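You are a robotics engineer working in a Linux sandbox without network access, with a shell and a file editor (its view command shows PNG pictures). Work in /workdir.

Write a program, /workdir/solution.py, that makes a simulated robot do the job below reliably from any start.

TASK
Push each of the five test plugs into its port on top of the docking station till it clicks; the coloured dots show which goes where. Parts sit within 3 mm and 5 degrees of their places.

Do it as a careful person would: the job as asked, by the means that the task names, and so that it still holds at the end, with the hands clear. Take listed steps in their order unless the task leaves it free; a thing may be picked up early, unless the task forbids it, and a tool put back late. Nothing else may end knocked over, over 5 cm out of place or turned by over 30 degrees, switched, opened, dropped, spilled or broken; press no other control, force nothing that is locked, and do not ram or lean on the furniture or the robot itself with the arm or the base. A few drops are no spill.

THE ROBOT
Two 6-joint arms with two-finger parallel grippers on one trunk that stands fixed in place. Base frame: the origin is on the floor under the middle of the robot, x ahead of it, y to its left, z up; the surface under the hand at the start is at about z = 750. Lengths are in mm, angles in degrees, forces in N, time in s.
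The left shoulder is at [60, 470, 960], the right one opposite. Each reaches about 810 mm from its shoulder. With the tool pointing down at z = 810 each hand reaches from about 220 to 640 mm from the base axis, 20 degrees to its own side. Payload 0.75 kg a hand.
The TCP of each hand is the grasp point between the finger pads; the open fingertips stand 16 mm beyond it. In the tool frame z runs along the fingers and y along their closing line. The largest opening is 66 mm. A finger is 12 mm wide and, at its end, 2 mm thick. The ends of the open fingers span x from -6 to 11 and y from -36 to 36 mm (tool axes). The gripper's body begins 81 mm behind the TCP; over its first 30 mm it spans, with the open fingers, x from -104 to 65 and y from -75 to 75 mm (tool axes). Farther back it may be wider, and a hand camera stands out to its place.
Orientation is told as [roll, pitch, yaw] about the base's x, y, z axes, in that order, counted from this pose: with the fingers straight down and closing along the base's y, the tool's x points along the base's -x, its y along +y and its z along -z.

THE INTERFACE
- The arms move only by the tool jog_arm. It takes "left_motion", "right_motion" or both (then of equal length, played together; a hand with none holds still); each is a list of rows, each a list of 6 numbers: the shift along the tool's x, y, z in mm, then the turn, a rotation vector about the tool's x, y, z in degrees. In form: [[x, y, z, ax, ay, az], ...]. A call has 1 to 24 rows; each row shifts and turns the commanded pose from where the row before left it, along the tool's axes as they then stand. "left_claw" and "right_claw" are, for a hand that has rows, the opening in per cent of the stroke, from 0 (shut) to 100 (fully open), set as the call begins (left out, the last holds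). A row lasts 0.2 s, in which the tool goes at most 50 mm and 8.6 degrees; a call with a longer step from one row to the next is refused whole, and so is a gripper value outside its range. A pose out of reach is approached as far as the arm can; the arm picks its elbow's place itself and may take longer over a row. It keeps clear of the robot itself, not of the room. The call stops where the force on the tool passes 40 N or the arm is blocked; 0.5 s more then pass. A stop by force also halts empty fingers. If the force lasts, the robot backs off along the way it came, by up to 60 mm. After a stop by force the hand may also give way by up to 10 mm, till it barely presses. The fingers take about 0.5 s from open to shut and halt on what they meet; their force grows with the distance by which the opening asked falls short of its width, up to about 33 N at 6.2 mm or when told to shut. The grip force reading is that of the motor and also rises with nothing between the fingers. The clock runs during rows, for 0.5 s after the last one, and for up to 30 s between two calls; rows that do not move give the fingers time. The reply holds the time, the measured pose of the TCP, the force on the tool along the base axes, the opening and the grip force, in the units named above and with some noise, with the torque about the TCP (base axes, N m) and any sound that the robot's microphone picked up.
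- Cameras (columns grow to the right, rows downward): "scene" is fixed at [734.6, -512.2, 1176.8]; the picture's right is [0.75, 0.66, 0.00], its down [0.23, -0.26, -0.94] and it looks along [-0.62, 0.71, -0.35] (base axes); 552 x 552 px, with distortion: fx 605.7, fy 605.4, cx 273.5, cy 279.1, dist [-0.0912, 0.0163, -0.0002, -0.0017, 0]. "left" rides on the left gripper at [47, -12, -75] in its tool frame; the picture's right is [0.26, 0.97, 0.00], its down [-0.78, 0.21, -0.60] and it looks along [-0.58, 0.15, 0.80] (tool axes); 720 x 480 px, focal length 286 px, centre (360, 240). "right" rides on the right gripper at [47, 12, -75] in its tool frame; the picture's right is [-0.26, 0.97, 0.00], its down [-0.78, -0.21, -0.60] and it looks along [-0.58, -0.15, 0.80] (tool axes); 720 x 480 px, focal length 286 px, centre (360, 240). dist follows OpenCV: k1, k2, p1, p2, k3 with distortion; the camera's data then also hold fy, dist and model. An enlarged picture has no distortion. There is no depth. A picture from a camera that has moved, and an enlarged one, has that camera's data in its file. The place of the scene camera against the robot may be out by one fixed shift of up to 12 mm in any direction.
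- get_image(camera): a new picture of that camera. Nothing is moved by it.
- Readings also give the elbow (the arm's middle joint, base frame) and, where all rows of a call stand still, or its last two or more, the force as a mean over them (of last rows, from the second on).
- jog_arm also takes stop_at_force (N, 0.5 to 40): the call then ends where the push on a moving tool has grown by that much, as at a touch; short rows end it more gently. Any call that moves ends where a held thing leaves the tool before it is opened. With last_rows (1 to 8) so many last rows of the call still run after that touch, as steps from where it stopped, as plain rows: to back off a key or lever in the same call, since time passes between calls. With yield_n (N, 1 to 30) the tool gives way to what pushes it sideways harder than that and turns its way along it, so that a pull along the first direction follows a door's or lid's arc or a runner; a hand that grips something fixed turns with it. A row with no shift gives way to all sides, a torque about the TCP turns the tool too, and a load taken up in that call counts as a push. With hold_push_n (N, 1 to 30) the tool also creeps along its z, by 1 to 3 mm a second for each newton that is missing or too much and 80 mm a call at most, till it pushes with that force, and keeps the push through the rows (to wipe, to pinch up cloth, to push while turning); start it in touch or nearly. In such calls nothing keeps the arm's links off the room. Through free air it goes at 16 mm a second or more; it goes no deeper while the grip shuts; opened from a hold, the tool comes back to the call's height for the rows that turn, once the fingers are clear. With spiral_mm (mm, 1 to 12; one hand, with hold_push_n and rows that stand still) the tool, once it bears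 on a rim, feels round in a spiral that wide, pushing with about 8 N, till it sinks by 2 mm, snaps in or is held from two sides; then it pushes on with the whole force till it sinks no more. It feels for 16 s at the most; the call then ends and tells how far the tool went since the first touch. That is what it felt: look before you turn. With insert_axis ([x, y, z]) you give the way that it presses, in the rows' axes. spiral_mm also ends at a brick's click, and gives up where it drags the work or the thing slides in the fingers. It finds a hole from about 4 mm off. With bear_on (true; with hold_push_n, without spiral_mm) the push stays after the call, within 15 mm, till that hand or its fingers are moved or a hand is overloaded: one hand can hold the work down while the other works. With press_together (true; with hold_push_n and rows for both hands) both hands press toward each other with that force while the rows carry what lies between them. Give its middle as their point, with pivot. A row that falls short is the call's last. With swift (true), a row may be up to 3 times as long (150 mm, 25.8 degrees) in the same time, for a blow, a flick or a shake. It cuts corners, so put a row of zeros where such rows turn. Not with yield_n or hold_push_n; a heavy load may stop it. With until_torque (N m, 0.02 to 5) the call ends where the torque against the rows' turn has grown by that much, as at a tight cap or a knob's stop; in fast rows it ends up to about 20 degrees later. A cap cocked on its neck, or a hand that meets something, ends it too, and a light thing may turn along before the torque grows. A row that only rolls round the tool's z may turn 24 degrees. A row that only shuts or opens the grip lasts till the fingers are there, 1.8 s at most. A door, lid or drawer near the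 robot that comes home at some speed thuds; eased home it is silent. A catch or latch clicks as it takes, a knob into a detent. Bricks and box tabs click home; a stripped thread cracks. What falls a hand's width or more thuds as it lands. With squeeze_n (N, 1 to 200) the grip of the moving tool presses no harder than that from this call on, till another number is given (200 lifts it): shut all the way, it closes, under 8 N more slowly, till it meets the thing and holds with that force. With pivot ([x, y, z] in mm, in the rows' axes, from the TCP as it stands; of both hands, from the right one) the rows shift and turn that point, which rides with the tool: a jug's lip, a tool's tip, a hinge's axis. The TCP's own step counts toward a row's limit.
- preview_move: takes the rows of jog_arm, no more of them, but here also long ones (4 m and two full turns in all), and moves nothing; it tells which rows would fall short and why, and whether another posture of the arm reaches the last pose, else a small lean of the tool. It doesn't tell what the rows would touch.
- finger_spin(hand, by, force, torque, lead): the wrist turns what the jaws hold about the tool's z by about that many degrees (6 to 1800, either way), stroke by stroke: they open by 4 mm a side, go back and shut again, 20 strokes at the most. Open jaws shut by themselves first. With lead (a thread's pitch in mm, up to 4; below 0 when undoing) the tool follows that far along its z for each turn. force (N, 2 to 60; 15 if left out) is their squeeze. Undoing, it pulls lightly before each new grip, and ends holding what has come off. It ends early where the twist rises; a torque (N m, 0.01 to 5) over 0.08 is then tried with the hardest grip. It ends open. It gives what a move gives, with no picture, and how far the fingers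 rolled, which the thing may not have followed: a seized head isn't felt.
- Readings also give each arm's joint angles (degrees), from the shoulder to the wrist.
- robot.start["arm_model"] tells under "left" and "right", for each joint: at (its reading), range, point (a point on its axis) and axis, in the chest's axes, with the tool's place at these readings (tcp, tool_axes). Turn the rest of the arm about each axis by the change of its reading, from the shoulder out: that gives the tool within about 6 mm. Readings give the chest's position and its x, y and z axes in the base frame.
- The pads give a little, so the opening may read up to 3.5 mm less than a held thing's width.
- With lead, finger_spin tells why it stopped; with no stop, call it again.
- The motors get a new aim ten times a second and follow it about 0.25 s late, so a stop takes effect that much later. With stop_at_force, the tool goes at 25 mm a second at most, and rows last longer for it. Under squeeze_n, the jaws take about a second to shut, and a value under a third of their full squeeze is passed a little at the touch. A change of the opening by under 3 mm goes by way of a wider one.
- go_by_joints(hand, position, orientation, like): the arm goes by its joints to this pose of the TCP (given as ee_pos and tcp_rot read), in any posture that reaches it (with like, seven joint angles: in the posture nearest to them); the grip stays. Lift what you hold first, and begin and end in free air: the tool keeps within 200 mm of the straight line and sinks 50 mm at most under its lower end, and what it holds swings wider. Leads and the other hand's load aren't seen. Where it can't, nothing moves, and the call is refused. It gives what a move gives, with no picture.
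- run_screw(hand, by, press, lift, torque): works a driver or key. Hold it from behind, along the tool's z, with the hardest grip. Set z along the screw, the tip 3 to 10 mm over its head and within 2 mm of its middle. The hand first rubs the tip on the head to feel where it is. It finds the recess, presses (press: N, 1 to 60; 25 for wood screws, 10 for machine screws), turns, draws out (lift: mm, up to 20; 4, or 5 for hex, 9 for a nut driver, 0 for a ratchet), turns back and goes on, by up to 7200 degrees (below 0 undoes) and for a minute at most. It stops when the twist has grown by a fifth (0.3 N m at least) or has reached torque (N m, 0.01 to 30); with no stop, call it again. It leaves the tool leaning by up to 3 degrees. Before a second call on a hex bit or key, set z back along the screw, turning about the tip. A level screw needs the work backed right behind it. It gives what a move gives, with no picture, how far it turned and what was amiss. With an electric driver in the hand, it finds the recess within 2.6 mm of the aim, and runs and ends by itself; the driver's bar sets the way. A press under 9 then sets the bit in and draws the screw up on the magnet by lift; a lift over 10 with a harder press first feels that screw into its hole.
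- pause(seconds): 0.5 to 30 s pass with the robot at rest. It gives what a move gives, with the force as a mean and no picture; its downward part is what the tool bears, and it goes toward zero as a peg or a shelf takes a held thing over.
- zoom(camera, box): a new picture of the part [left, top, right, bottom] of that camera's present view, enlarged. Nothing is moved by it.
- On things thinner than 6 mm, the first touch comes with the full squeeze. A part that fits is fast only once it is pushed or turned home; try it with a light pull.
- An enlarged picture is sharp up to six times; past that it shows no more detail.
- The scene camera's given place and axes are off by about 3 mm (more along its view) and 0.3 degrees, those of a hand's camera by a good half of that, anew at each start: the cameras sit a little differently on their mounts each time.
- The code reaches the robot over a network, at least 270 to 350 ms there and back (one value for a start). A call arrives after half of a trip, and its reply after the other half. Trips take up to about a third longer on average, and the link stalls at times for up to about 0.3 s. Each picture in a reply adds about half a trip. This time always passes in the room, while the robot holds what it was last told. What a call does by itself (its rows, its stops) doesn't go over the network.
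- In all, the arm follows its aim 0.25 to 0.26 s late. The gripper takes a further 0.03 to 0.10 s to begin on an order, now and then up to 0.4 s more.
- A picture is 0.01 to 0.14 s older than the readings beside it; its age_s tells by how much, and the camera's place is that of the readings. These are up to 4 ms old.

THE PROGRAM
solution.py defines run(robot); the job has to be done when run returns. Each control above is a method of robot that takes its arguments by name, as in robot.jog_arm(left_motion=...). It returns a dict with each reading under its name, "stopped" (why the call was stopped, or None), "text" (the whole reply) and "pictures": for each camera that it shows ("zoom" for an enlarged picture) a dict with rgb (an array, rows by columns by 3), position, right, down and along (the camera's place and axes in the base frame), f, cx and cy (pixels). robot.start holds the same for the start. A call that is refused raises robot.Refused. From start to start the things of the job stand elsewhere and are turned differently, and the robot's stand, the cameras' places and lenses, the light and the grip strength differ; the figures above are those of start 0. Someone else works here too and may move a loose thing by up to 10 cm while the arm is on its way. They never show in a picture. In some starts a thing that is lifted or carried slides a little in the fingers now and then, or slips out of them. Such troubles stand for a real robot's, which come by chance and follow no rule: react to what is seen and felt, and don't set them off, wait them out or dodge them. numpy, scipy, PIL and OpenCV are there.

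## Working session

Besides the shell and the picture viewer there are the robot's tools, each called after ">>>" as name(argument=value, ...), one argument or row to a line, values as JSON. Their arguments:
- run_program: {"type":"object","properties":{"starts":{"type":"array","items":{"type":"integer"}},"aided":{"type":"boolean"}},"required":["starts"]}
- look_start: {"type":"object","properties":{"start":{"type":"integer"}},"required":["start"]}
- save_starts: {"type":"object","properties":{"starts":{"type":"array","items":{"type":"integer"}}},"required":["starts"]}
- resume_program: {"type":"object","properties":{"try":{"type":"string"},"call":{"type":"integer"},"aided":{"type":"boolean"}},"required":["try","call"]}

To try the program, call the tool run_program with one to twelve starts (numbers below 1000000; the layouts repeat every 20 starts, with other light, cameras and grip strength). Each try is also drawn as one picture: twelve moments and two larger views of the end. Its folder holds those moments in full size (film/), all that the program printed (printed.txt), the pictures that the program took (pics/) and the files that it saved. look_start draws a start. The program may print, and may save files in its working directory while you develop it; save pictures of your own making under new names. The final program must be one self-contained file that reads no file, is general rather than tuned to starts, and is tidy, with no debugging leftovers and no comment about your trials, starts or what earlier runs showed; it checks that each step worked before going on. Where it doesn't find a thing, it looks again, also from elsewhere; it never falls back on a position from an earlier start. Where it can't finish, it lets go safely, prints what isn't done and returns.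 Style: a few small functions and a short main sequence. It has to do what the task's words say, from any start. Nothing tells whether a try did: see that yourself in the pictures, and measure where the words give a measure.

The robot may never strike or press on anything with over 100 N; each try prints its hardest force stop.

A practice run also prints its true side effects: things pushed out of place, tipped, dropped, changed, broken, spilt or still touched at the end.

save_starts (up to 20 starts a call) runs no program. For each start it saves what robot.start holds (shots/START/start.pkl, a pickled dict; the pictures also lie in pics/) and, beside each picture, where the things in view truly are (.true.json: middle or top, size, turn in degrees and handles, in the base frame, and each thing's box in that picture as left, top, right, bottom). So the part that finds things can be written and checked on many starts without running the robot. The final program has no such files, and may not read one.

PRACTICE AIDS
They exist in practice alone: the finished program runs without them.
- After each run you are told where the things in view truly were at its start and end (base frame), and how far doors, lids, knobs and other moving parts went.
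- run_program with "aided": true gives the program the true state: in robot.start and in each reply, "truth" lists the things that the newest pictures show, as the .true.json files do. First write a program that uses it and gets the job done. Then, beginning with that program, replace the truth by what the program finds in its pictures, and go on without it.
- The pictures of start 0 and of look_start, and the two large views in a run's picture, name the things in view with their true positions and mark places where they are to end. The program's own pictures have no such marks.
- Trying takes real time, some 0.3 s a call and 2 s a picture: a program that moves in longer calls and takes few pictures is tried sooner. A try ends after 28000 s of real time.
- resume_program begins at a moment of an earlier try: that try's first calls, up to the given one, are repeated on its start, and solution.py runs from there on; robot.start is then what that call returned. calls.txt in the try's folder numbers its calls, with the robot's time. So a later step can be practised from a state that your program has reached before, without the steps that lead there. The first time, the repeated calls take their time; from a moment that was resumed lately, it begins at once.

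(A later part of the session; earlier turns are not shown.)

>>> run_program(
  starts=[1310,1431,1552,1673,1794,1915,2036,2157,2278,2399],
  aided=false,
)

```text
start 1310: the program ran to its end; ended at 2227 s after 954 calls; force stops 0; side effects: pt audio on the floor; picture: runs/023_start1310/film.png
truly, at the start (base frame, mm): red usb test plug middle [448.0, 39.0, 784.0], turned 2.0 degrees; yellow video test plug middle [434.0, 101.0, 768.0], turned -118.0 degrees; green network test plug middle [302.0, -37.0, 771.0], turned 155.0 degrees; blue charging test plug middle [368.0, 36.0, 783.0], turned 2.0 degrees; white audio test plug middle [481.0, 91.0, 755.0], turned 26.0 degrees; docking station middle [360.0, -145.0, 797.0], turned -90.0 degrees; test plug rack middle [408.0, 38.0, 761.0], turned 2.0 degrees; microfibre cloth middle [613.0, 88.0, 753.0]; kitchen scale tare button middle [584.0, -240.0, 769.0], slid to -0.0 (shut 0.0, open 2.0)
truly, at the end (base frame, mm): red usb test plug middle [360.0, -57.0, 849.0], turned -90.0 degrees; yellow video test plug middle [360.0, -101.0, 846.0], turned -90.0 degrees; green network test plug middle [360.0, -145.0, 845.0], turned 90.0 degrees; blue charging test plug middle [360.0, -189.0, 847.0], turned 92.0 degrees; docking station middle [360.0, -145.0, 797.0], turned -90.0 degrees; laptop bottom cover middle [610.0, 393.0, 752.0], turned -95.0 degrees; kitchen scale tare button middle [584.0, -240.0, 769.0], slid to -0.0 (shut 0.0, open 2.0)
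truly, parts that move: kitchen scale tare button slides from 0 (shut) to 2 (open) mm: -0 at the start, -0 to -0 on the way, -0 at the end; fume fan switch slides from 0 (shut) to 12 (open) mm: 0 at the start, 0 to 0 on the way, 0 at the end; fume fan rotor turns from 0 (shut) to 360 (open) degrees: -0 at the start, -0 to -0 on the way, -0 at the end
The white plug: it did not show where it had been.
Not seen to be home: white

start 1431: the program ran to its end; ended at 883 s after 441 calls; force stops 0; side effects: none; picture: runs/023_start1431/film.png
truly, at the start (base frame, mm): red usb test plug middle [534.0, 83.0, 784.0], turned -5.0 degrees; yellow video test plug middle [346.0, 92.0, 768.0], turned -82.0 degrees; green network test plug middle [439.0, 180.0, 771.0], turned -134.0 degrees; blue charging test plug middle [455.0, 90.0, 783.0], turned -5.0 degrees; white audio test plug middle [533.0, 200.0, 755.0], turned -89.0 degrees; docking station middle [460.0, -95.0, 797.0], turned -90.0 degrees; test plug rack middle [494.0, 86.0, 761.0], turned -5.0 degrees
truly, at the end (base frame, mm): red usb test plug middle [460.0, -8.0, 849.0], turned -92.0 degrees; yellow video test plug middle [460.0, -53.0, 846.0], turned -90.0 degrees; green network test plug middle [460.0, -97.0, 845.0], turned 90.0 degrees; blue charging test plug middle [460.0, -141.0, 847.0], turned 91.0 degrees; white audio test plug middle [460.0, -185.0, 843.0], turned 115.0 degrees; docking station middle [460.0, -96.0, 797.0], turned -90.0 degrees; test plug rack middle [494.0, 86.0, 761.0], turned -5.0 degrees
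truly, parts that move: kitchen scale tare button slides from 0 (shut) to 2 (open) mm: -0 at the start, -0 to -0 on the way, -0 at the end; fume fan switch slides from 0 (shut) to 12 (open) mm: 0 at the start, 0 to 0 on the way, 0 at the end; fume fan rotor turns from 0 (shut) to 360 (open) degrees: -0 at the start, -0 to -0 on the way, -0 at the end
All five plugs clicked home.

start 1552: the program ran to its end; ended at 956 s after 433 calls; force stops 0; side effects: none; picture: runs/023_start1552/film.png
truly, at the start (base frame, mm): red usb test plug middle [479.0, 27.0, 784.0], turned 6.0 degrees; yellow video test plug middle [330.0, 55.0, 760.0], turned 3.0 degrees; green network test plug middle [476.0, 108.0, 771.0], turned 30.0 degrees; blue charging test plug middle [399.0, 19.0, 783.0], turned 6.0 degrees; white audio test plug middle [284.0, -129.0, 755.0], turned 116.0 degrees; test plug rack middle [439.0, 23.0, 761.0], turned 6.0 degrees; docking station middle [410.0, -195.0, 797.0], turned -90.0 degrees; microfibre cloth middle [663.0, 38.0, 753.0]
truly, at the end (base frame, mm): red usb test plug middle [410.0, -101.0, 849.0], turned 90.0 degrees; yellow video test plug middle [410.0, -145.0, 846.0], turned -91.0 degrees; green network test plug middle [410.0, -189.0, 845.0], turned 90.0 degrees; blue charging test plug middle [410.0, -233.0, 848.0], turned 90.0 degrees; white audio test plug middle [409.0, -277.0, 843.0], turned 103.0 degrees; docking station middle [410.0, -189.0, 797.0], turned -90.0 degrees; kitchen scale tare button middle [634.0, -290.0, 769.0], slid to -0.0 (shut 0.0, open 2.0); laptop bottom cover middle [660.0, 343.0, 752.0], turned -95.0 degrees
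truly, parts that move: kitchen scale tare button slides from 0 (shut) to 2 (open) mm: -0 at the start, -0 to -0 on the way, -0 at the end; fume fan switch slides from 0 (shut) to 12 (open) mm: 0 at the start, 0 to 0 on the way, 0 at the end; fume fan rotor turns from 0 (shut) to 360 (open) degrees: -0 at the start, -0 to -0 on the way, -0 at the end
All five plugs clicked home.

start 1673: the program ran to its end; ended at 811 s after 381 calls; force stops 0; side effects: none; picture: runs/023_start1673/film.png
truly, at the start (base frame, mm): red usb test plug middle [461.0, 45.0, 784.0], turned -9.0 degrees; yellow video test plug middle [420.0, 132.0, 768.0], turned -158.0 degrees; green network test plug middle [308.0, -29.0, 771.0], turned -50.0 degrees; blue charging test plug middle [382.0, 58.0, 783.0], turned -9.0 degrees; white audio test plug middle [349.0, 141.0, 755.0], turned 10.0 degrees; docking station middle [410.0, -145.0, 797.0], turned -90.0 degrees; test plug rack middle [422.0, 51.0, 761.0], turned -9.0 degrees; kitchen scale tare button middle [634.0, -240.0, 769.0], slid to -0.0 (shut 0.0, open 2.0); microfibre cloth middle [663.0, 88.0, 753.0]
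truly, at the end (base frame, mm): red usb test plug middle [409.0, -58.0, 849.0], turned -93.0 degrees; yellow video test plug middle [410.0, -101.0, 846.0], turned 91.0 degrees; green network test plug middle [410.0, -146.0, 845.0], turned -89.0 degrees; blue charging test plug middle [410.0, -189.0, 847.0], turned 89.0 degrees; white audio test plug middle [410.0, -234.0, 843.0], turned 73.0 degrees; docking station middle [410.0, -146.0, 797.0], turned -90.0 degrees; laptop bottom cover middle [660.0, 393.0, 752.0], turned -95.0 degrees; kitchen scale tare button middle [634.0, -240.0, 769.0], slid to -0.0 (shut 0.0, open 2.0); test plug rack middle [422.0, 51.0, 761.0], turned -10.0 degrees
truly, parts that move: kitchen scale tare button slides from 0 (shut) to 2 (open) mm: -0 at the start, -0 to -0 on the way, -0 at the end; fume fan switch slides from 0 (shut) to 12 (open) mm: 0 at the start, 0 to 0 on the way, 0 at the end
All five plugs clicked home.

start 1794: the program ran to its end; ended at 800 s after 381 calls; force stops 0; side effects: none; picture: runs/023_start1794/film.png
truly, at the start (base frame, mm): red usb test plug middle [386.0, 44.0, 784.0], turned 0.0 degrees; yellow video test plug middle [306.0, 121.0, 768.0], turned -95.0 degrees; green network test plug middle [467.0, 125.0, 771.0], turned 113.0 degrees; blue charging test plug middle [306.0, 44.0, 783.0], turned 0.0 degrees; white audio test plug middle [486.0, 74.0, 755.0], turned -150.0 degrees; docking station middle [360.0, -145.0, 797.0], turned -90.0 degrees; test plug rack middle [346.0, 44.0, 761.0], turned 0.0 degrees; microfibre cloth middle [613.0, 88.0, 753.0]; kitchen scale tare button middle [584.0, -240.0, 769.0], slid to -0.0 (shut 0.0, open 2.0); laptop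 bottom cover middle [610.0, 393.0, 752.0], turned -95.0 degrees; kitchen scale middle [670.0, -185.0, 759.0], turned -90.0 degrees; steel screw dish middle [750.0, 150.0, 765.0], turned -90.0 degrees
truly, at the end (base frame, mm): red usb test plug middle [360.0, -58.0, 849.0], turned -90.0 degrees; yellow video test plug middle [360.0, -102.0, 846.0], turned 90.0 degrees; green network test plug middle [360.0, -146.0, 845.0], turned 90.0 degrees; blue charging test plug middle [360.0, -190.0, 847.0], turned 90.0 degrees; white audio test plug middle [359.0, -234.0, 843.0], turned 85.0 degrees; docking station middle [360.0, -146.0, 797.0], turned -90.0 degrees; laptop bottom cover middle [610.0, 393.0, 752.0], turned -95.0 degrees; kitchen scale tare button middle [584.0, -240.0, 769.0], slid to -0.0 (shut 0.0, open 2.0); test plug rack middle [346.0, 43.0, 761.0], turned 0.0 degrees
truly, parts that move: kitchen scale tare button slides from 0 (shut) to 2 (open) mm: -0 at the start, -0 to -0 on the way, -0 at the end; fume fan rotor turns from 0 (shut) to 360 (open) degrees: -0 at the start, -0 to -0 on the way, -0 at the end; fume fan switch slides from 0 (shut) to 12 (open) mm: 0 at the start, 0 to 0 on the way, 0 at the end
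All five plugs clicked home.

start 1915: the program ran to its end; ended at 1060 s after 486 calls; force stops 0; side effects: none; picture: runs/023_start1915/film.png
truly, at the start (base frame, mm): red usb test plug middle [407.0, 5.0, 784.0], turned 0.0 degrees; yellow video test plug middle [361.0, -33.0, 768.0], turned 40.0 degrees; green network test plug middle [283.0, -49.0, 771.0], turned -68.0 degrees; blue charging test plug middle [327.0, 5.0, 783.0], turned 0.0 degrees; white audio test plug middle [477.0, 5.0, 755.0], turned 172.0 degrees; docking station middle [360.0, -195.0, 797.0], turned -90.0 degrees; test plug rack middle [367.0, 5.0, 761.0], turned 0.0 degrees; kitchen scale tare button middle [584.0, -290.0, 769.0], slid to -0.0 (shut 0.0, open 2.0); microfibre cloth middle [613.0, 38.0, 753.0]; kitchen scale middle [670.0, -235.0, 759.0], turned -90.0 degrees
truly, at the end (base frame, mm): red usb test plug middle [360.0, -108.0, 849.0], turned -91.0 degrees; yellow video test plug middle [360.0, -152.0, 846.0], turned 90.0 degrees; green network test plug middle [360.0, -195.0, 845.0], turned -90.0 degrees; blue charging test plug middle [360.0, -239.0, 847.0], turned 91.0 degrees; white audio test plug middle [360.0, -283.0, 843.0], turned 12.0 degrees; docking station middle [360.0, -195.0, 797.0], turned -90.0 degrees; kitchen scale tare button middle [584.0, -290.0, 769.0], slid to -0.0 (shut 0.0, open 2.0); laptop bottom cover middle [610.0, 343.0, 752.0], turned -95.0 degrees
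truly, parts that move: kitchen scale tare button slides from 0 (shut) to 2 (open) mm: -0 at the start, -0 to -0 on the way, -0 at the end; fume fan switch slides from 0 (shut) to 12 (open) mm: 0 at the start, 0 to 0 on the way, 0 at the end; fume fan rotor turns from 0 (shut) to 360 (open) degrees: -0 at the start, -0 to -0 on the way, -0 at the end
The white plug: stopped in row 4 (right hand): the held thing left the tool; the commanded pose is now the measured one.
The white plug: the fingers did not close on it squarely.
The red plug: it did not show where it had been.
All five plugs clicked home.

start 2036: the program ran to its end; ended at 941 s after 426 calls; force stops 0; side effects: none; picture: runs/023_start2036/film.png
truly, at the start (base frame, mm): red usb test plug middle [490.0, 112.0, 784.0], turned 2.0 degrees; yellow video test plug middle [557.0, 41.0, 768.0], turned -72.0 degrees; green network test plug middle [564.0, 210.0, 771.0], turned 161.0 degrees; blue charging test plug middle [410.0, 109.0, 783.0], turned 2.0 degrees; white audio test plug middle [565.0, -43.0, 755.0], turned 97.0 degrees; docking station middle [460.0, -95.0, 797.0], turned -90.0 degrees; test plug rack middle [450.0, 111.0, 761.0], turned 2.0 degrees; kitchen scale tare button middle [684.0, -190.0, 769.0], slid to -0.0 (shut 0.0, open 2.0)
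truly, at the end (base frame, mm): red usb test plug middle [460.0, -7.0, 849.0], turned -90.0 degrees; yellow video test plug middle [460.0, -51.0, 846.0], turned -88.0 degrees; green network test plug middle [460.0, -95.0, 845.0], turned -89.0 degrees; blue charging test plug middle [460.0, -139.0, 847.0], turned 91.0 degrees; white audio test plug middle [562.0, -28.0, 756.0], turned -79.0 degrees; test plug rack middle [449.0, 112.0, 761.0], turned 2.0 degrees; docking station middle [460.0, -95.0, 797.0], turned -90.0 degrees
truly, parts that move: kitchen scale tare button slides from 0 (shut) to 2 (open) mm: -0 at the start, -0 to -0 on the way, -0 at the end; fume fan rotor turns from 0 (shut) to 360 (open) degrees: -0 at the start, -0 to -0 on the way, -0 at the end; fume fan switch slides from 0 (shut) to 12 (open) mm: 0 at the start, 0 to 0 on the way, 0 at the end
The white plug: the fingers did not close on it squarely.
Not seen to be home: white

start 2157: the program ran to its end; ended at 799 s after 377 calls; force stops 0; side effects: none; picture: runs/023_start2157/film.png
truly, at the start (base frame, mm): red usb test plug middle [407.0, 55.0, 784.0], turned 0.0 degrees; yellow video test plug middle [449.0, -88.0, 768.0], turned 106.0 degrees; green network test plug middle [273.0, 112.0, 771.0], turned 163.0 degrees; blue charging test plug middle [327.0, 55.0, 783.0], turned 0.0 degrees; white audio test plug middle [471.0, -118.0, 755.0], turned -72.0 degrees; docking station middle [360.0, -145.0, 797.0], turned -90.0 degrees; test plug rack middle [367.0, 55.0, 761.0], turned 0.0 degrees; kitchen scale tare button middle [584.0, -240.0, 769.0], slid to -0.0 (shut 0.0, open 2.0)
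truly, at the end (base frame, mm): red usb test plug middle [360.0, -58.0, 849.0], turned -90.0 degrees; yellow video test plug middle [360.0, -102.0, 846.0], turned 90.0 degrees; green network test plug middle [360.0, -146.0, 845.0], turned -91.0 degrees; blue charging test plug middle [360.0, -190.0, 847.0], turned 90.0 degrees; white audio test plug middle [360.0, -234.0, 843.0], turned 80.0 degrees; docking station middle [360.0, -146.0, 797.0], turned -90.0 degrees; laptop bottom cover middle [610.0, 393.0, 752.0], turned -95.0 degrees; kitchen scale tare button middle [584.0, -240.0, 769.0], slid to -0.0 (shut 0.0, open 2.0); test plug rack middle [367.0, 57.0, 761.0], turned -1.0 degrees
truly, parts that move: kitchen scale tare button slides from 0 (shut) to 2 (open) mm: -0 at the start, -0 to -0 on the way, -0 at the end; fume fan switch slides from 0 (shut) to 12 (open) mm: 0 at the start, 0 to 0 on the way, 0 at the end; fume fan rotor turns from 0 (shut) to 360 (open) degrees: -0 at the start, -0 to -0 on the way, -0 at the end
All five plugs clicked home.

start 2278: the program ran to its end; ended at 780 s after 334 calls; force stops 0; side effects: none; picture: runs/023_start2278/film.png
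truly, at the start (base frame, mm): red usb test plug middle [411.0, 125.0, 784.0], turned 5.0 degrees; yellow video test plug middle [449.0, 202.0, 768.0], turned -172.0 degrees; green network test plug middle [435.0, 7.0, 771.0], turned 32.0 degrees; blue charging test plug middle [331.0, 119.0, 783.0], turned 5.0 degrees; white audio test plug middle [415.0, 27.0, 756.0], turned 95.0 degrees; docking station middle [360.0, -95.0, 797.0], turned -90.0 degrees; test plug rack middle [371.0, 122.0, 761.0], turned 5.0 degrees; kitchen scale tare button middle [584.0, -190.0, 769.0], slid to -0.0 (shut 0.0, open 2.0); microfibre cloth middle [613.0, 138.0, 753.0]; laptop bottom cover middle [610.0, 443.0, 752.0], turned -95.0 degrees; kitchen scale middle [670.0, -135.0, 759.0], turned -90.0 degrees
truly, at the end (base frame, mm): red usb test plug middle [360.0, -7.0, 849.0], turned -90.0 degrees; yellow video test plug middle [360.0, -51.0, 846.0], turned -89.0 degrees; green network test plug middle [360.0, -95.0, 845.0], turned -89.0 degrees; blue charging test plug middle [360.0, -139.0, 847.0], turned -90.0 degrees; white audio test plug middle [360.0, -183.0, 843.0], turned 82.0 degrees; docking station middle [360.0, -95.0, 797.0], turned -90.0 degrees; laptop bottom cover middle [610.0, 443.0, 752.0], turned -95.0 degrees; test plug rack middle [370.0, 123.0, 761.0], turned 5.0 degrees; kitchen scale tare button middle [584.0, -190.0, 769.0], slid to -0.0 (shut 0.0, open 2.0)
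truly, parts that move: kitchen scale tare button slides from 0 (shut) to 2 (open) mm: -0 at the start, -0 to -0 on the way, -0 at the end; fume fan switch slides from 0 (shut) to 12 (open) mm: 0 at the start, 0 to 0 on the way, 0 at the end; fume fan rotor turns from 0 (shut) to 360 (open) degrees: -0 at the start, -0 to -0 on the way, -0 at the end
All five plugs clicked home.

start 2399: the program ran to its end; ended at 696 s after 332 calls; force stops 0; side effects: none; picture: runs/023_start2399/film.png
truly, at the start (base frame, mm): red usb test plug middle [407.0, 105.0, 784.0], turned 0.0 degrees; yellow video test plug middle [433.0, 53.0, 768.0], turned -45.0 degrees; green network test plug middle [258.0, 196.0, 771.0], turned 99.0 degrees; blue charging test plug middle [327.0, 105.0, 783.0], turned 0.0 degrees; white audio test plug middle [457.0, 169.0, 755.0], turned -157.0 degrees; docking station middle [360.0, -95.0, 797.0], turned -90.0 degrees; test plug rack middle [367.0, 105.0, 761.0], turned 0.0 degrees; kitchen scale tare button middle [584.0, -190.0, 769.0], slid to -0.0 (shut 0.0, open 2.0); laptop bottom cover middle [610.0, 443.0, 752.0], turned -95.0 degrees; microfibre cloth middle [613.0, 138.0, 753.0]; kitchen scale middle [670.0, -135.0, 759.0], turned -90.0 degrees
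truly, at the end (base frame, mm): red usb test plug middle [360.0, -8.0, 849.0], turned -89.0 degrees; yellow video test plug middle [360.0, -52.0, 846.0], turned -91.0 degrees; green network test plug middle [360.0, -96.0, 845.0], turned -91.0 degrees; blue charging test plug middle [360.0, -140.0, 847.0], turned -91.0 degrees; white audio test plug middle [360.0, -184.0, 843.0], turned 52.0 degrees; docking station middle [360.0, -96.0, 797.0], turned -90.0 degrees; laptop bottom cover middle [610.0, 443.0, 752.0], turned -95.0 degrees; test plug rack middle [367.0, 106.0, 761.0], turned 0.0 degrees; kitchen scale tare button middle [584.0, -190.0, 769.0], slid to -0.0 (shut 0.0, open 2.0)
truly, parts that move: kitchen scale tare button slides from 0 (shut) to 2 (open) mm: -0 at the start, -0 to -0 on the way, -0 at the end; fume fan switch slides from 0 (shut) to 12 (open) mm: 0 at the start, 0 to 0 on the way, 0 at the end; fume fan rotor turns from 0 (shut) to 360 (open) degrees: -0 at the start, -0 to -0 on the way, -0 at the end
All five plugs clicked home.
```

```bash
cd /workdir && sed -n 420,1000p solution.py
```

```text
        kernel = cv2.getStructuringElement(cv2.MORPH_ELLIPSE, (scale * 4 + 1,) * 2)
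        view.cache[name, scale] = cv2.morphologyEx(like, cv2.MORPH_CLOSE, kernel)
    return view.cache[name, scale]


def contrast_edges(view, points, normals, reach, colour=None):
    """The strongest changes of colour across the given edges; with `colour`, those that lead out of it."""
    uv, n, scale = view.across(points, normals)
    reach = max(reach * np.median(scale), 1.5)
    s = profiles(view.rgb[..., 0], uv, n, reach)[0]
    rgb = np.stack([profiles(view.rgb[..., k], uv, n, reach)[1] for k in range(3)])
    change = norm(gaussian_filter1d(rgb, 2.0, order=1), axis=0) * 2.0
    gate = 1 / (change + 10)
    if colour is not None:
        like = gaussian_filter1d(profiles(colour, uv, n, reach)[1], 2.0)
        gate *= np.clip(np.roll(like, 6, axis=1) - np.roll(like, -6, axis=1), 0, 1)
    gate[:, :6] = gate[:, -6:] = 0
    place, height = peaks(change, s, reach, gate)
    miss = np.where(height > (0.3 if colour is None else 0.1), place / scale, NOWHERE)
    return Edges(points, normals, miss, scale, np.ones(len(uv)))


def ring_edges(view, pose, reach):
    """The white plug's dark ring."""
    out = circle(48) @ pose[:3, :3].T
    points = apply(pose, circle(48) * KINDS["white"].body[0] / 2 + UP * RING_Z)
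    sight = unit(points - view.eye)
    normals = unit(np.cross(np.cross(out, pose[:3, 2]), sight))
    uv, n, scale = view.across(points, normals)
    blur = 1.7 * np.median(scale)
    reach = max(reach * np.median(scale), 1.5)
    s, grey = profiles(view.rgb[..., 1], uv, n, reach + blur / 2)
    place, height = peaks(gaussian_filter1d(np.log(grey + 20), blur, order=2) * blur ** 2, s, reach)
    edges = Edges(points, normals, np.where(height > 0.12, place / scale, NOWHERE), scale, np.zeros(len(uv)))
    return some(edges, (sight * out).sum(1) < -0.45)


def pin_edges(view, pose, reach):
    """The sides of the white plug's pin."""
    pin = contrast_edges(view, *outline(view, apply(pose, tip_core("white")), 0), reach)
    along = apply(inv(pose), pin.points)[:, 2]
    behind = blocked(view.eye, pin.points, [ConvexHull(apply(pose, body_core("white")))])
    return some(pin, (along < -3) & (along > 3 - KINDS["white"].tip[2]) & ~behind)


def some(edges, which):
    return Edges(*(column[which] for column in edges))


def joined(parts):
    return Edges(*(np.concatenate(column) for column in zip(*parts)))


def body_edges(view, name, pose, reach, colour):
    """The body's outline. A face seen at a grazing angle may not show its colour, so its near edge will do as well."""
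    core = body_core(name)
    points, normals = outline(view, apply(pose, core), ROUNDING)
    sight = unit(apply(inv(pose), view.eye) - core.mean(0))
    facing = apply(pose, core[((core - core.mean(0)) * sight * (abs(sight) > 0.3) > 0).any(1)])
    inset = (((points[:, None] - facing) * normals[:, None]).sum(2).min(1) - ROUNDING) * (name != "white")
    outer = contrast_edges(view, points, normals, reach, colour)
    inner = contrast_edges(view, points - inset[:, None] * normals, normals, reach, colour)
    return outer._replace(miss=np.where(abs(inner.miss) < abs(outer.miss), inner.miss, outer.miss),
                          scale=outer.scale * np.where(inset > 0.3, 0.35, 1))


def plug_edges(view, name, pose, reach, shaded):
    """The plug's edges that should show. In the shade of the hand, the white one has no colour to go by."""
    colour = None if shaded and name == "white" else filled(view, name, pose[:3, 3])
    parts = [body_edges(view, name, pose, reach, colour)]
    if name == "white":
        parts += [ring_edges(view, pose, reach), pin_edges(view, pose, reach)]
    edges = joined(parts)
    return some(edges, ~view.hidden(edges.points, name))


def resting_poses(name, floor):
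    """The ways in which the plug can stand or lie on the table, in the rack or on top of the dock."""
    (w, t, length), tip = KINDS[name].body, KINDS[name].tip[2]
    standing = shift(z=tip / 2 if floor > TABLE_Z else RACK_HEIGHT if name in RACK_SLOTS else tip)
    flat, edgewise = shift(z=t / 2) @ spin(x=90), shift(z=w / 2) @ spin(y=90)
    if name == "white":
        upright = standing if floor > TABLE_Z else shift(z=length) @ spin(x=180)
        rests = [spin(z=yaw) @ flat for yaw in range(0, 180, 10)] + [upright]
    else:
        rests = [spin(z=yaw) @ rest for rest in (standing, flat, edgewise) for yaw in range(0, 180, 15)]
    return [shift(z=floor) @ rest for rest in rests]


def lying(pose):
    return abs(pose[2, 2]) < 0.7


def underside(name, pose):
    return min(apply(pose, body_core(name))[:, 2].min() - ROUNDING, apply(pose, tip_core(name))[:, 2].min())


def body_middle(name, pose):
    return apply(pose, [0, 0, KINDS[name].body[2] / 2])


def matches(view, name, point, floor, slack):
    """Resting poses within `slack` mm of the point with how well they cover the plug's colour, best first."""
    centre, k, half = view.project(point), 1.5 / view.scale(point), 40
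    far = half + int(1.5 * slack)
    colour = cv2.warpAffine(filled(view, name, point), np.c_[np.eye(2) * k, far - k * centre], (2 * far + 1,) * 2)
    found = []
    for rest in resting_poses(name, floor):
        middle = body_middle(name, rest)
        pose = shift(*view.at_height(centre, middle[2]) - middle) @ rest
        uv = view.project(outline(view, apply(pose, body_core(name)), ROUNDING)[0])
        inner = silhouette((uv - centre) * k + half, (2 * half + 1,) * 2)
        band = cv2.dilate(inner, np.ones((9, 9))) - inner
        scores = cv2.matchTemplate(colour, inner / (inner.sum() + 1) - band / (band.sum() + 1), cv2.TM_CCORR)
        _, score, _, at = cv2.minMaxLoc(scores)
        place = view.at_height(centre + (np.array(at) + half - far) / k, middle[2])
        found.append((score, shift(*place - middle) @ rest))
    return sorted(found, key=lambda match: -match[0])


def face_grid():
    """Shares of a face's width, from its middle, and of its length."""
    return (g.ravel() for g in np.meshgrid(np.linspace(-0.3, 0.3, 9), np.linspace(0.15, 0.85, 21)))


def lettering(view, name, pose):
    """How well the picture bears out that the wide faces are lettered and the narrow ones plain."""
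    (w, t, length), (a, b) = KINDS[name].body, face_grid()
    x, y, _ = unit(apply(inv(pose), view.eye))
    narrow = np.c_[np.full_like(a, w / 2 * np.sign(x)), a * t, b * length]
    wide = np.c_[a * w, np.full_like(a, t / 2 * np.sign(y)), b * length]
    score = 0.0
    for points, weight in (narrow, -abs(x)), (wide, abs(y)):
        rgb = np.array([view.sample(view.rgb[..., k], apply(pose, points)) for k in range(3)])
        lettered = rgb.min(0).std() / (rgb.max(0).mean() + 5)
        score += (abs(weight) > 0.15) * 2.5 * weight * (min(lettered, 0.2) - 0.09)
    return score


def bare_tip(view, name, pose):
    """How well the picture bears out a metal tip that stands free."""
    (w, t, length), (a, b) = KINDS[name].tip, face_grid()
    around = outline(view, apply(pose, tip_core(name)), 2.5)[0]
    around = around[np.argsort(around @ pose[:3, 2])[:len(around) // 2]]
    within = apply(pose, np.c_[a * w, a * t, -(0.3 + 0.7 * b) * length])
    metal, beside = (view.sample(likeness(view, "white"), points).mean() for points in (within, around))
    return 0.4 * (metal - 0.4) - 0.35 * beside


def markings(view, name, pose):
    """How well the picture bears out the plug's colour, and which way round it is."""
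    (w, t, length), (a, b) = KINDS[name].body, face_grid()
    score = min(view.sample(likeness(view, name), apply(pose, np.c_[a * w, a * t, b * length])).mean() - 0.3, 0)
    if name != "white":
        score += lettering(view, name, pose)
    return score if pose[2, 2] > 0.7 else score + bare_tip(view, name, pose)


def fit_plug(views, name, pose, spread, reaches, visible, shaded=False, **options):
    """The share of the plug's edges that the pictures bear out, and the fitted pose. At least the
    share `visible` of an outline is expected to show."""
    def measure(pose, reach):
        return joined([plug_edges(view, name, pose, reach, shaded) for view in views])

    pose = fit_pose(measure, pose, spread, reaches, 0.6, **options)[0]
    edges = measure(pose, reaches[-1])
    off = edges.miss * edges.scale
    whole = len(outline(views[0], apply(pose, body_core(name)), ROUNDING)[0]) + 42 * (name == "white")
    blur = np.median(np.r_[off[abs(off) < 2], 0])
    return (abs(off - blur * edges.swell) < 1.5).sum() / max(len(off), visible * whole), pose


def refit_plug(views, name, pose, spread, axes=np.eye(4)):
    """How sure the pictures are of a plug within about `spread` of the pose, about and along the axes; and its pose."""
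    fits = []
    for step in [np.zeros(6)] + [sign * step for step in np.diag(spread) if step.max() >= 3.5 for sign in (1, -1)]:
        guess = nudged(pose, np.kron(np.eye(2), axes[:3, :3]) @ step)
        fits.append(fit_plug(views, name, guess, spread, (3, 2, 1.5, 1, 0.6, 0.5), 0.55, True, prior=pose, axes=axes))
        if fits[-1][0] > 0.9:
            break
    return max(fits, key=lambda fit: fit[0] - 0.01 * norm(gap(fit[1], pose)[3:]))


def plug_guesses(view, name, point, floor, slack):
    """Resting poses near the point that are worth fitting."""
    guesses = []
    for score, pose in matches(view, name, point, floor, slack)[:16]:
        distinct = all(norm(gap(pose, other) * [1, 1, 1, 0, 0, 2]) > 20 for other in guesses)
        if score > 0.3 and len(guesses) < 4 and distinct:
            guesses.append(pose)
    guesses += [pose @ spin(z=90) for pose in guesses if name == "green"]
    return guesses + [pose @ shift(z=KINDS[name].body[2]) @ spin(x=180) for pose in guesses if lying(pose)]


def find_plug(view, name, point, floor, slack, known=None):
    """How sure the picture is of the plug near the point, and its pose there. A known pose is favoured.
    A lying plug may be propped up on something, but that is taken to be unlikely."""
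    def leeway(pose):
        return (0.3, 10) if lying(pose) else (0.6,)

    def scored(share, pose, tilt):
        alike = known is not None and norm(gap(nearest_twin(name, pose, known), known)[:3]) < 12
        return share + markings(view, name, pose) - 0.018 * tilt + 0.15 * alike, pose

    guesses, fits = plug_guesses(view, name, point, floor, slack), []
    if known is not None:
        moved = [shift(*body_middle(name, pose) - body_middle(name, known)) @ known for pose in guesses[:1]]
        guesses += [*moved, known]
    for guess in guesses:
        for tilt in leeway(guess):
            spread = tilt, tilt, 10, 6, 6, 2.5 + tilt / 3 + 2 * (floor > TABLE_Z)
            fits.append(scored(*fit_plug([view], name, guess, spread, (2, 1.5, 1, 0.6, 0.5), 0.8), tilt))
    if known is not None and surest(fits)[0] < 1.1:
        for guess in surest(fits)[1], known:
            fits += [scored(*refit_plug([view], name, guess, (tilt, tilt, 4, 4, 4, 3)), tilt) for tilt in leeway(guess)]
    return surest(fits)


def nearest_twin(name, pose, other):
    """Of the poses in which the plug looks the same, the one nearest to the other."""
    x, y = other[:3, 0] @ pose[:3, :2]
    return pose @ spin(z=np.degrees(np.arctan2(y, x)) if name == "white" else 180 * (x < 0))


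def likely_places(view, name, grid, floor):
    """Where on a level grid, 2 mm apart, something with the plug's colour and size shows; likeliest first."""
    colour = view.sample(likeness(view, name), grid).astype(np.float32)
    colour = cv2.morphologyEx(colour, cv2.MORPH_TOPHAT, np.ones((17, 17)))
    spot = cv2.GaussianBlur(colour, (0, 0), 2.5) - cv2.GaussianBlur(colour, (0, 0), 8)
    peak = (spot == cv2.dilate(spot, np.ones((11, 11)))) & (spot > 0.17)
    points = grid[peak][np.argsort(-spot[peak])]
    points = points[~view.hidden(points, "rack" if name in RACK_SLOTS else None)]
    fits = [matches(view, name, point, floor, 10)[0] for point in points[:30]]
    return [body_middle(name, pose) for score, pose in sorted(fits, key=lambda fit: -fit[0])[:5] if score > 0.4]


def wooden(view, points):
    """Which of the points show as the wooden table top."""
    h, s, v = view.hsv.transpose(2, 0, 1)
    return (view.sample(((h > 5) & (h < 60) & (s > 0.12) & (v > 0.1)) * 1.0, points) > 0.5) & ~view.hidden(points)

# ---------------------------------------------------------------- the arms

JOINTS = [0, 1, 3, 4, 5, 6]
STIFFNESS = np.array([3800, 3800, 4400, 2600, 2600, 1500])  # N mm per degree
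STROKE, MAX_STRETCH, TRAVEL_Z = 66.0, 599.0, 930.0
# The outline of an open finger as its camera sees it, in the tool's axes with y counted from the pad.
FINGER_EDGES = [((10.3, -0.3, 15.4), (-0.7, -0.25, 15.5)), ((-0.7, -0.25, 15.5), (-11.5, 2.8, -14.0)),
                ((8.8, 2.8, 15.7), (14.3, 17.3, -14.0))]


def shell(low, high, pitch):
    """Points on the faces of a box."""
    axes = [np.linspace(a, b, int((b - a) / pitch) + 2) for a, b in zip(low, high)]
    grid = np.stack(np.meshgrid(*axes), -1).reshape(-1, 3)
    return np.unique(grid[((grid == low) | (grid == high)).any(1)], axis=0)


def finger_slice(z):
    back, front, thick = (np.interp(-z, [-16, 0, 14, 40, 55, 80], values) for values in (
        [-1, -6.5, -11.5, -21, -27, -20], [10.5, 12.5, 15, 23, 30, 20], [2.8, 10.5, 17, 26, 27, 27]))
    return shell([back, (16 - z) / 10, z], [front, thick, z], 7 if z > -25 else 13)


FINGER = np.vstack([finger_slice(z) for z in (16, 12, 8, 4, 0, -6, -12, -20, -28, -36, -44, -52, -60, -70, -80)])
BODY_PARTS = [([-35, -77, -112], [35, 77, -80], 16), ([35, -22, -95], [68, 22, -68], 12),
              ([-114, -32, -152], [-58, 32, -103], 17), ([-38, -35, -240], [38, 35, -112], 26)]
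BODY = np.vstack([shell(*part) for part in BODY_PARTS])


def finger(side, opening):
    return (FINGER + [0, opening / 2, 0]) * [1, side, 1]


def finger_tips(tool, opening):
    return [apply(tool, finger(side, opening)[FINGER[:, 2] > -45]) for side in (1, -1)]


def body_boxes(tool):
    return [box(low, high, tool) for low, high, _ in BODY_PARTS]


def finger_edges(view, tool, width, reach):
    points, normals = [], []
    for side, ends in itertools.product((1, -1), FINGER_EDGES):
        a, b, inside = apply(tool, (np.array([*ends, (2, 4, 0)]) + [0, width / 2, 0]) * [1, side, 1])
        n = unit(np.cross(a - view.eye, b - view.eye))
        points += list(a + (b - a) * np.linspace(0.12, 0.88, 14)[:, None])
        normals += [n * np.sign((a - inside) @ n)] * 14
    dark = np.clip((0.4 - view.hsv[..., 1]) / 0.15, 0, 1) * np.clip((0.5 - view.hsv[..., 2]) / 0.15, 0, 1)
    return contrast_edges(view, np.array(points), np.array(normals), reach, dark)


def play(q):
    """How far the motors' aims are from the joints at rest: the middle of that range, and its half width.
    Both grow with the load on the shoulder."""
    load = np.sin(np.radians(q[1]))
    return np.array([0, -1.6 * load, 0, 0, 0, 0]), np.array([0.16, 0.88 + 0.58 * load, 0.33, 0.13, 0.16, 0.13])


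class Chain:
    """The kinematics of one arm: three joints that place the wrist and three that turn it."""

    def __init__(self, model, chest):
        self.axes = unit(np.array(model["axis"])[JOINTS]) @ chest[:3, :3].T
        self.points = apply(chest, np.array(model["point"])[JOINTS])
        tool_axes = Rotation.from_matrix(np.array(model["tool_axes"]).T).as_matrix()
        self.tool = chest @ frame(tool_axes, model["tcp"])
        self.limits = np.array(model["range"])[JOINTS]
        self.axes, self.points, self.tool = self.links(-np.array(model["at"])[JOINTS])
        self.shoulder, elbow, wrist = self.points[[1, 2, 4]]
        self.upper, self.fore = norm(elbow - self.shoulder), norm(wrist - elbow)
        self.wrist = apply(inv(self.tool), wrist)
        self.zero = self.arm_angles(self.links([0, 0, 90, 0, 0, 0])[1][4]) + [0, 0, 90]
        roll, pitch = self.axes[3:5]
        self.basis = Rotation.from_matrix(np.c_[roll, pitch, np.cross(roll, pitch)]).as_matrix()

    def links(self, q):
        T, axes, points = np.eye(4), [], []
        for axis, point, R in zip(self.axes, self.points, turn(self.axes * np.array(q)[:, None])):
            axes.append(T[:3, :3] @ axis)
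            points.append(apply(T, point))
            T = T @ frame(R, point - R @ point)
        return np.array(axes), np.array(points), T @ self.tool

    def forward(self, q):
        return self.links(q)[2]

    def stretch(self, pose):
        """How far the wrist is from the shoulder."""
        return norm(apply(pose, self.wrist) - self.shoulder)

    def arm_angles(self, wrist):
        d, a, b = wrist - self.shoulder, self.upper, self.fore
        r = norm(d)
        lift, bend = np.arccos(np.clip([(a * a + r * r - b * b) / (2 * a * r),
                                        (a * a + b * b - r * r) / (2 * a * b)], -1, 1))
        return np.degrees([np.arctan2(d[1], d[0]), np.arcsin(d[2] / r) + lift, bend])

    def inverse(self, pose):
        q = (self.arm_angles(apply(pose, self.wrist)) - self.zero) * [self.axes[0, 2], -1, -1]
        R = turn(self.axes[:3] * q[:, None])
        rest = (R[0] @ R[1] @ R[2]).T @ pose[:3, :3] @ self.tool[:3, :3].T
        return np.r_[q, Rotation.from_matrix(self.basis.T @ rest @ self.basis).as_euler("XYX", degrees=True)]


class Hand:
    """One arm with its gripper and camera. Its poses are the calibrated ones."""

    def __init__(self, robot, name):
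        start = robot.start
        self.robot, self.name = robot, name
        self.side = 1 if name == "left" else -1
        self.chain = Chain(start["arm_model"][name], frame(np.array(start["chest axes"]).T, start["chest position"]))
        self.mount = self.stated_mount = inv(self.read_pose(start)) @ camera_pose(start["pictures"][name])
        self.errors = np.zeros(9)           # of the six joint readings and of the camera's place
        self.q = self.chain.inverse(self.read_pose(start))
        self.aim = self.q + play(self.q)[0]  # the joint angles that the motors strive for
        self.rest = shift(330, self.side * 400, 1020) @ spin(z=-self.side * 15) @ frame(DOWN)
        self.clicked = False
        self.width = start[name + "_width"]
        self.held = None                    # the pose in the tool's frame of the plug that it holds
        self.source = None                  # the tool's pose when it took that plug

    def read_pose(self, reply):
        R = Rotation.from_euler("xyz", reply[self.name + "_tcp_rot"], degrees=True).as_matrix()
        return frame(R @ DOWN, reply[self.name + "_ee_pos"])

    @property
    def pose(self):
        return self.chain.forward(self.q + self.errors[:6])

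    def camera(self, q, errors):
        return self.chain.forward(q + errors[:6]) @ shift(*errors[6:]) @ self.mount

    def joints_for(self, pose):
        return self.chain.inverse(pose) - self.errors[:6]

    def look(self, at=None, span=None):
        """A picture; if a point is given, enlarged to show `span` mm around it."""
        if at is None:
            picture = self.robot.get_image(camera=self.name)["pictures"][self.name]
        else:
            picture = self.robot.zoom(camera=self.name, box=self.zoom_box(at, span))["pictures"]["zoom"]
        self.q = self.chain.inverse(camera_pose(picture) @ inv(self.stated_mount))
        view = View(picture, self.camera(self.q, self.errors))
        return view

    def find_fingers(self):
        """Corrects the camera's place on the hand from where it sees the open fingers. They stand out against
        the brighter of two backgrounds: that where they are and that where they rest."""
        first = self.look(apply(self.pose, [0, 0, 5]), 90)
        self.park()
        view = self.look(apply(self.pose, [0, 0, 5]), 90)
        view.rgb = np.maximum(view.rgb, first.rgb)
        tool, count, _ = fit_pose(lambda T, reach: finger_edges(view, T, self.width, reach), self.pose,
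                                  (0.15, 0.15, 0.15, 1.7, 1.3, 1.9), (3, 2, 1.5, 1, 0.7, 0.5), 0.5, axes=self.pose)
        if count >= 40:
            self.mount = inv(tool) @ view.pose

    def zoom_box(self, point, span):
        whole = self.robot.start["pictures"][self.name]
        size = np.array(np.shape(whole["rgb"])[1::-1])
        c = apply(inv(self.camera(self.q, self.errors)), point)
        half = size / 2 * np.clip(span * whole["f"] / max(c[2], 1.0) / size[1], 1 / 6, 0.9)
        middle = np.clip(c[:2] / max(c[2], 1.0) * whole["f"] + [whole["cx"], whole["cy"]], half, size - half)
        return [int(round(x)) for x in np.r_[middle - half, middle + half]]

    def jog(self, rows, **options):
        """Tells why the call was stopped, if it was."""
        reply = self.robot.jog_arm(**{self.name + "_motion": rows}, **options)
        self.q, self.width = self.chain.inverse(self.read_pose(reply)), reply[self.name + "_width"]
        self.clicked |= bool(re.search("heard:.*(snap|click)", reply["text"]))
        if reply["stopped"]:
            self.aim = self.q
        return reply["stopped"]

    def steer(self, aims):
        """Takes the motors' aim through these joint angles, in a row each if that is allowed."""
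        poses = [self.chain.forward(self.aim)]
        for aim in aims:
            poses += between(poses[-1], self.chain.forward(aim), 45, 8)
            self.aim = aim
        rows = [np.r_[step[:3, 3], rotvec(step)].tolist() for step in inv(poses[:-1]) @ poses[1:]]
        for first in range(0, len(rows), 24):
            stopped = self.jog(rows[first:first + 24])
            if stopped:
                raise Failed(stopped)

    def follow(self, path):
        """Runs through joint angles, aiming ahead by what friction and sag hold back."""
        sag, friction = play(self.q)
        aims, last, turned, pull = [], self.q, self.q, np.clip((self.aim - sag - self.q) / friction, -1, 1)
        for q in path:
            moving = abs(q - last) > 0.04
            turned = np.where(moving & ((q - last) * pull < 0), last, turned)
            pull, last = np.where(moving, np.sign(q - last), pull), np.where(moving, q, last)
            sag, friction = play(q)
            aims.append(q + sag + pull * friction)
        if aims:
            self.steer(aims)
        sliding, lead = (self.q - turned) * pull > 0.3, np.clip(self.aim - sag - self.q, -friction, friction)
        self.aim = self.q + sag + np.where(sliding, pull * friction, lead)

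    def line(self, goal, pace=8.0):
        """Moves straight, `pace` mm a row."""
        self.follow([self.joints_for(pose) for pose in between(self.pose, goal, pace, 3)])

    def raised(self, pose, height):
        """The pose lifted to the height, and drawn in where the arm is too short for that."""
        pose = shift(z=max(height - pose[2, 3], 0)) @ pose
        inward = unit((self.chain.shoulder - pose[:3, 3]) * [1, 1, 0])
        return shift(*inward * max(self.chain.stretch(pose) - MAX_STRETCH, 0) * 1.1) @ pose

    def column(self, pose):
        """Joint angles from the pose up to the height of travel."""
        return [self.joints_for(self.raised(pose, z)) for z in np.arange(pose[2, 3], TRAVEL_Z + 5, 14)]

    def rise(self):
        self.follow(self.column(self.pose)[1:])

    def swing(self, goal):
        """Goes to a far pose over the top of everything, gently at both ends."""
        self.rise()
        way = self.joints_for(self.raised(goal, TRAVEL_Z)) - self.q
        count = int((abs(way) / [2.0, 2.4, 3, 4, 4, 4.4]).max()) + 2
        ease = (1 - np.cos(np.pi * np.arange(1, count + 1) / count)) / 2
        poses = [self.chain.forward(self.q + self.errors[:6] + way * t) for t in ease]
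        low = TRAVEL_Z - 10
        self.follow([self.joints_for(self.raised(pose, low) if pose[2, 3] < low else pose) for pose in poses])
        self.follow(self.column(goal)[::-1])

    def park(self):
        if norm(gap(self.rest, self.pose)) > 50:
            self.swing(self.rest)

    def settle(self, goal, point, across, along=3.0):
        """Moves to the goal, and corrects until this point of the tool is there: within so many mm
        across the vertical and along it."""
        for _ in range(5):
            self.line(goal, pace=5)
            miss = apply(goal, point) - apply(self.pose, point)
            if norm(miss[:2]) < across and abs(miss[2]) < along and norm(gap(goal, self.pose)[:3]) < 1.5:
                return

    def descend(self, goal, point, way):
        """Comes down this way to the goal in one go, so that no joint has to turn back when it goes on. Does so again
        with a corrected aim until this point of the tool is on its way."""
        aim = goal
        for _ in range(5):
            self.line(shift(*way * 9) @ aim, pace=5)
            self.line(aim, pace=3)
            miss = apply(goal, point) - apply(self.pose, point)
            if norm(miss - way * miss[2]) < 0.7 and abs(miss[2]) < 2:
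                return
            aim = shift(*0.8 * miss) @ aim

    def grip(self, opening, wait=3):
        self.jog([[0.0] * 6] * wait, **{self.name + "_claw": float(np.clip(100 * opening / STROKE, 0, 100))})

    def give(self, point):
        """How far the motors' aim must lead the joints for each N that this point of the tool pushes down with,
        and the point's levers about the joints."""
        axes, points, tool = self.chain.links(self.q + self.errors[:6])
        levers = np.cross(axes, apply(tool, point) - points)
        return -levers[:, 2] / STIFFNESS, levers

    def way_down(self, point):
        """The slope, per mm of height, along which to come down so that this point slips little as the arm gives."""
        angles, levers = self.give(point)
        way = angles @ levers * [0.5, 0.5, 1]
        return way / way[2]

    def pushing(self, q, point, force):
        """The motors' aim with which this point of the tool pushes straight down."""
        (sag, friction), angles = play(q), self.give(point)[0]
        return q + sag + force * angles + friction * np.clip(angles * 100, -1, 1)

    def ease_off(self):
        self.steer(np.linspace(self.aim, self.q + play(self.q)[0], 4)[1:])

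    def feel(self, point, spiral):
        """Creeps down and feels round for a hole with this point of the tool."""
        axis = -unit(self.way_down(point)) @ self.pose[:3, :3]
        if not self.jog([[0.0] * 6] * 2, hold_push_n=10, spiral_mm=spiral, insert_axis=axis.tolist()):
            self.aim = self.pushing(self.q, point, 9)
            self.ease_off()

    def push(self, goal, point, force):
        """Pushes straight down at this point of the tool, which it keeps as near the goal as it can; then eases off."""
        aim = self.pushing(self.joints_for(goal), point, force)
        self.steer([*np.linspace(self.aim, aim, 9)[1:], aim])
        self.ease_off()


def calibrate(hands, sightings, dock):
    """Fits the hands' errors and the dock's place to all sightings of the dock; returns the dock and the misfit."""
    def unpack(x):
        return {hand: x[9 * i:9 * i + 9] for i, hand in enumerate(hands)}, nudged(dock, np.r_[0, 0, x[-4:]])

    def misfit(x):
        errors, place = unpack(x)
        seen = [weight @ gap(hand.camera(q, errors[hand]) @ pose, place) for hand, q, pose, weight in sightings]
        usual = [e / [1.5, 1.2, 2, 3, 2.5, 3.5, 0.4, 0.4, 0.4] for e in errors.values()]
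        return np.concatenate(seen + usual + [[(place[2, 3] - TABLE_Z - DOCK_HEIGHT) / 1.0]])

    start = np.concatenate([hand.errors for hand in hands] + [np.zeros(4)])
    fit = least_squares(misfit, start, loss="soft_l1", f_scale=2.5)
    errors, dock = unpack(fit.x)
    for hand in hands:
        hand.errors = errors[hand]
    return dock, fit.cost


def sighting(hand, view, pose, info):
    """What calibrate needs of one fit of the dock, allowing for the arm's unmodelled play."""
    spread = inv(info) + np.diag(np.square([0.2, 0.2, 0.2, 0.7, 0.7, 0.7]))
    return hand, hand.q, inv(view.pose) @ pose, np.linalg.cholesky(inv(spread)).T


# ---------------------------------------------------------------- planning

PLATFORM = box([-418, -700, 240], [182, 700, 840])
TABLE = box([-1500, -2000, 0], [2500, 2000, TABLE_Z])
HOVER = 30.0
PAD = np.array([3.5, 0.0, 7.0])
ALL_LEANS = -130, -110, -100, -90, -70, -45, 0, 20, 45, 70, 90, 100, 110, 120, 130
# `grasp` is the tool's pose in the plug's frame; `target` is the plug's pose at the end.
Plan = namedtuple("Plan", "cost hand grasp opening target", defaults=[None] * 4)
NO_PLAN = Plan(np.inf)


def easiest(plans):
    return min(plans, key=lambda plan: plan.cost, default=NO_PLAN)


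def room(tool, opening, boxes):
    """The clearance of the fingers from everything but the table, and that of the gripper's body."""
    fingers = np.vstack([finger(side, opening) for side in (1, -1)])
    return distances(apply(tool, fingers), boxes).min(), distances(apply(tool, BODY), boxes + [TABLE]).min()
```

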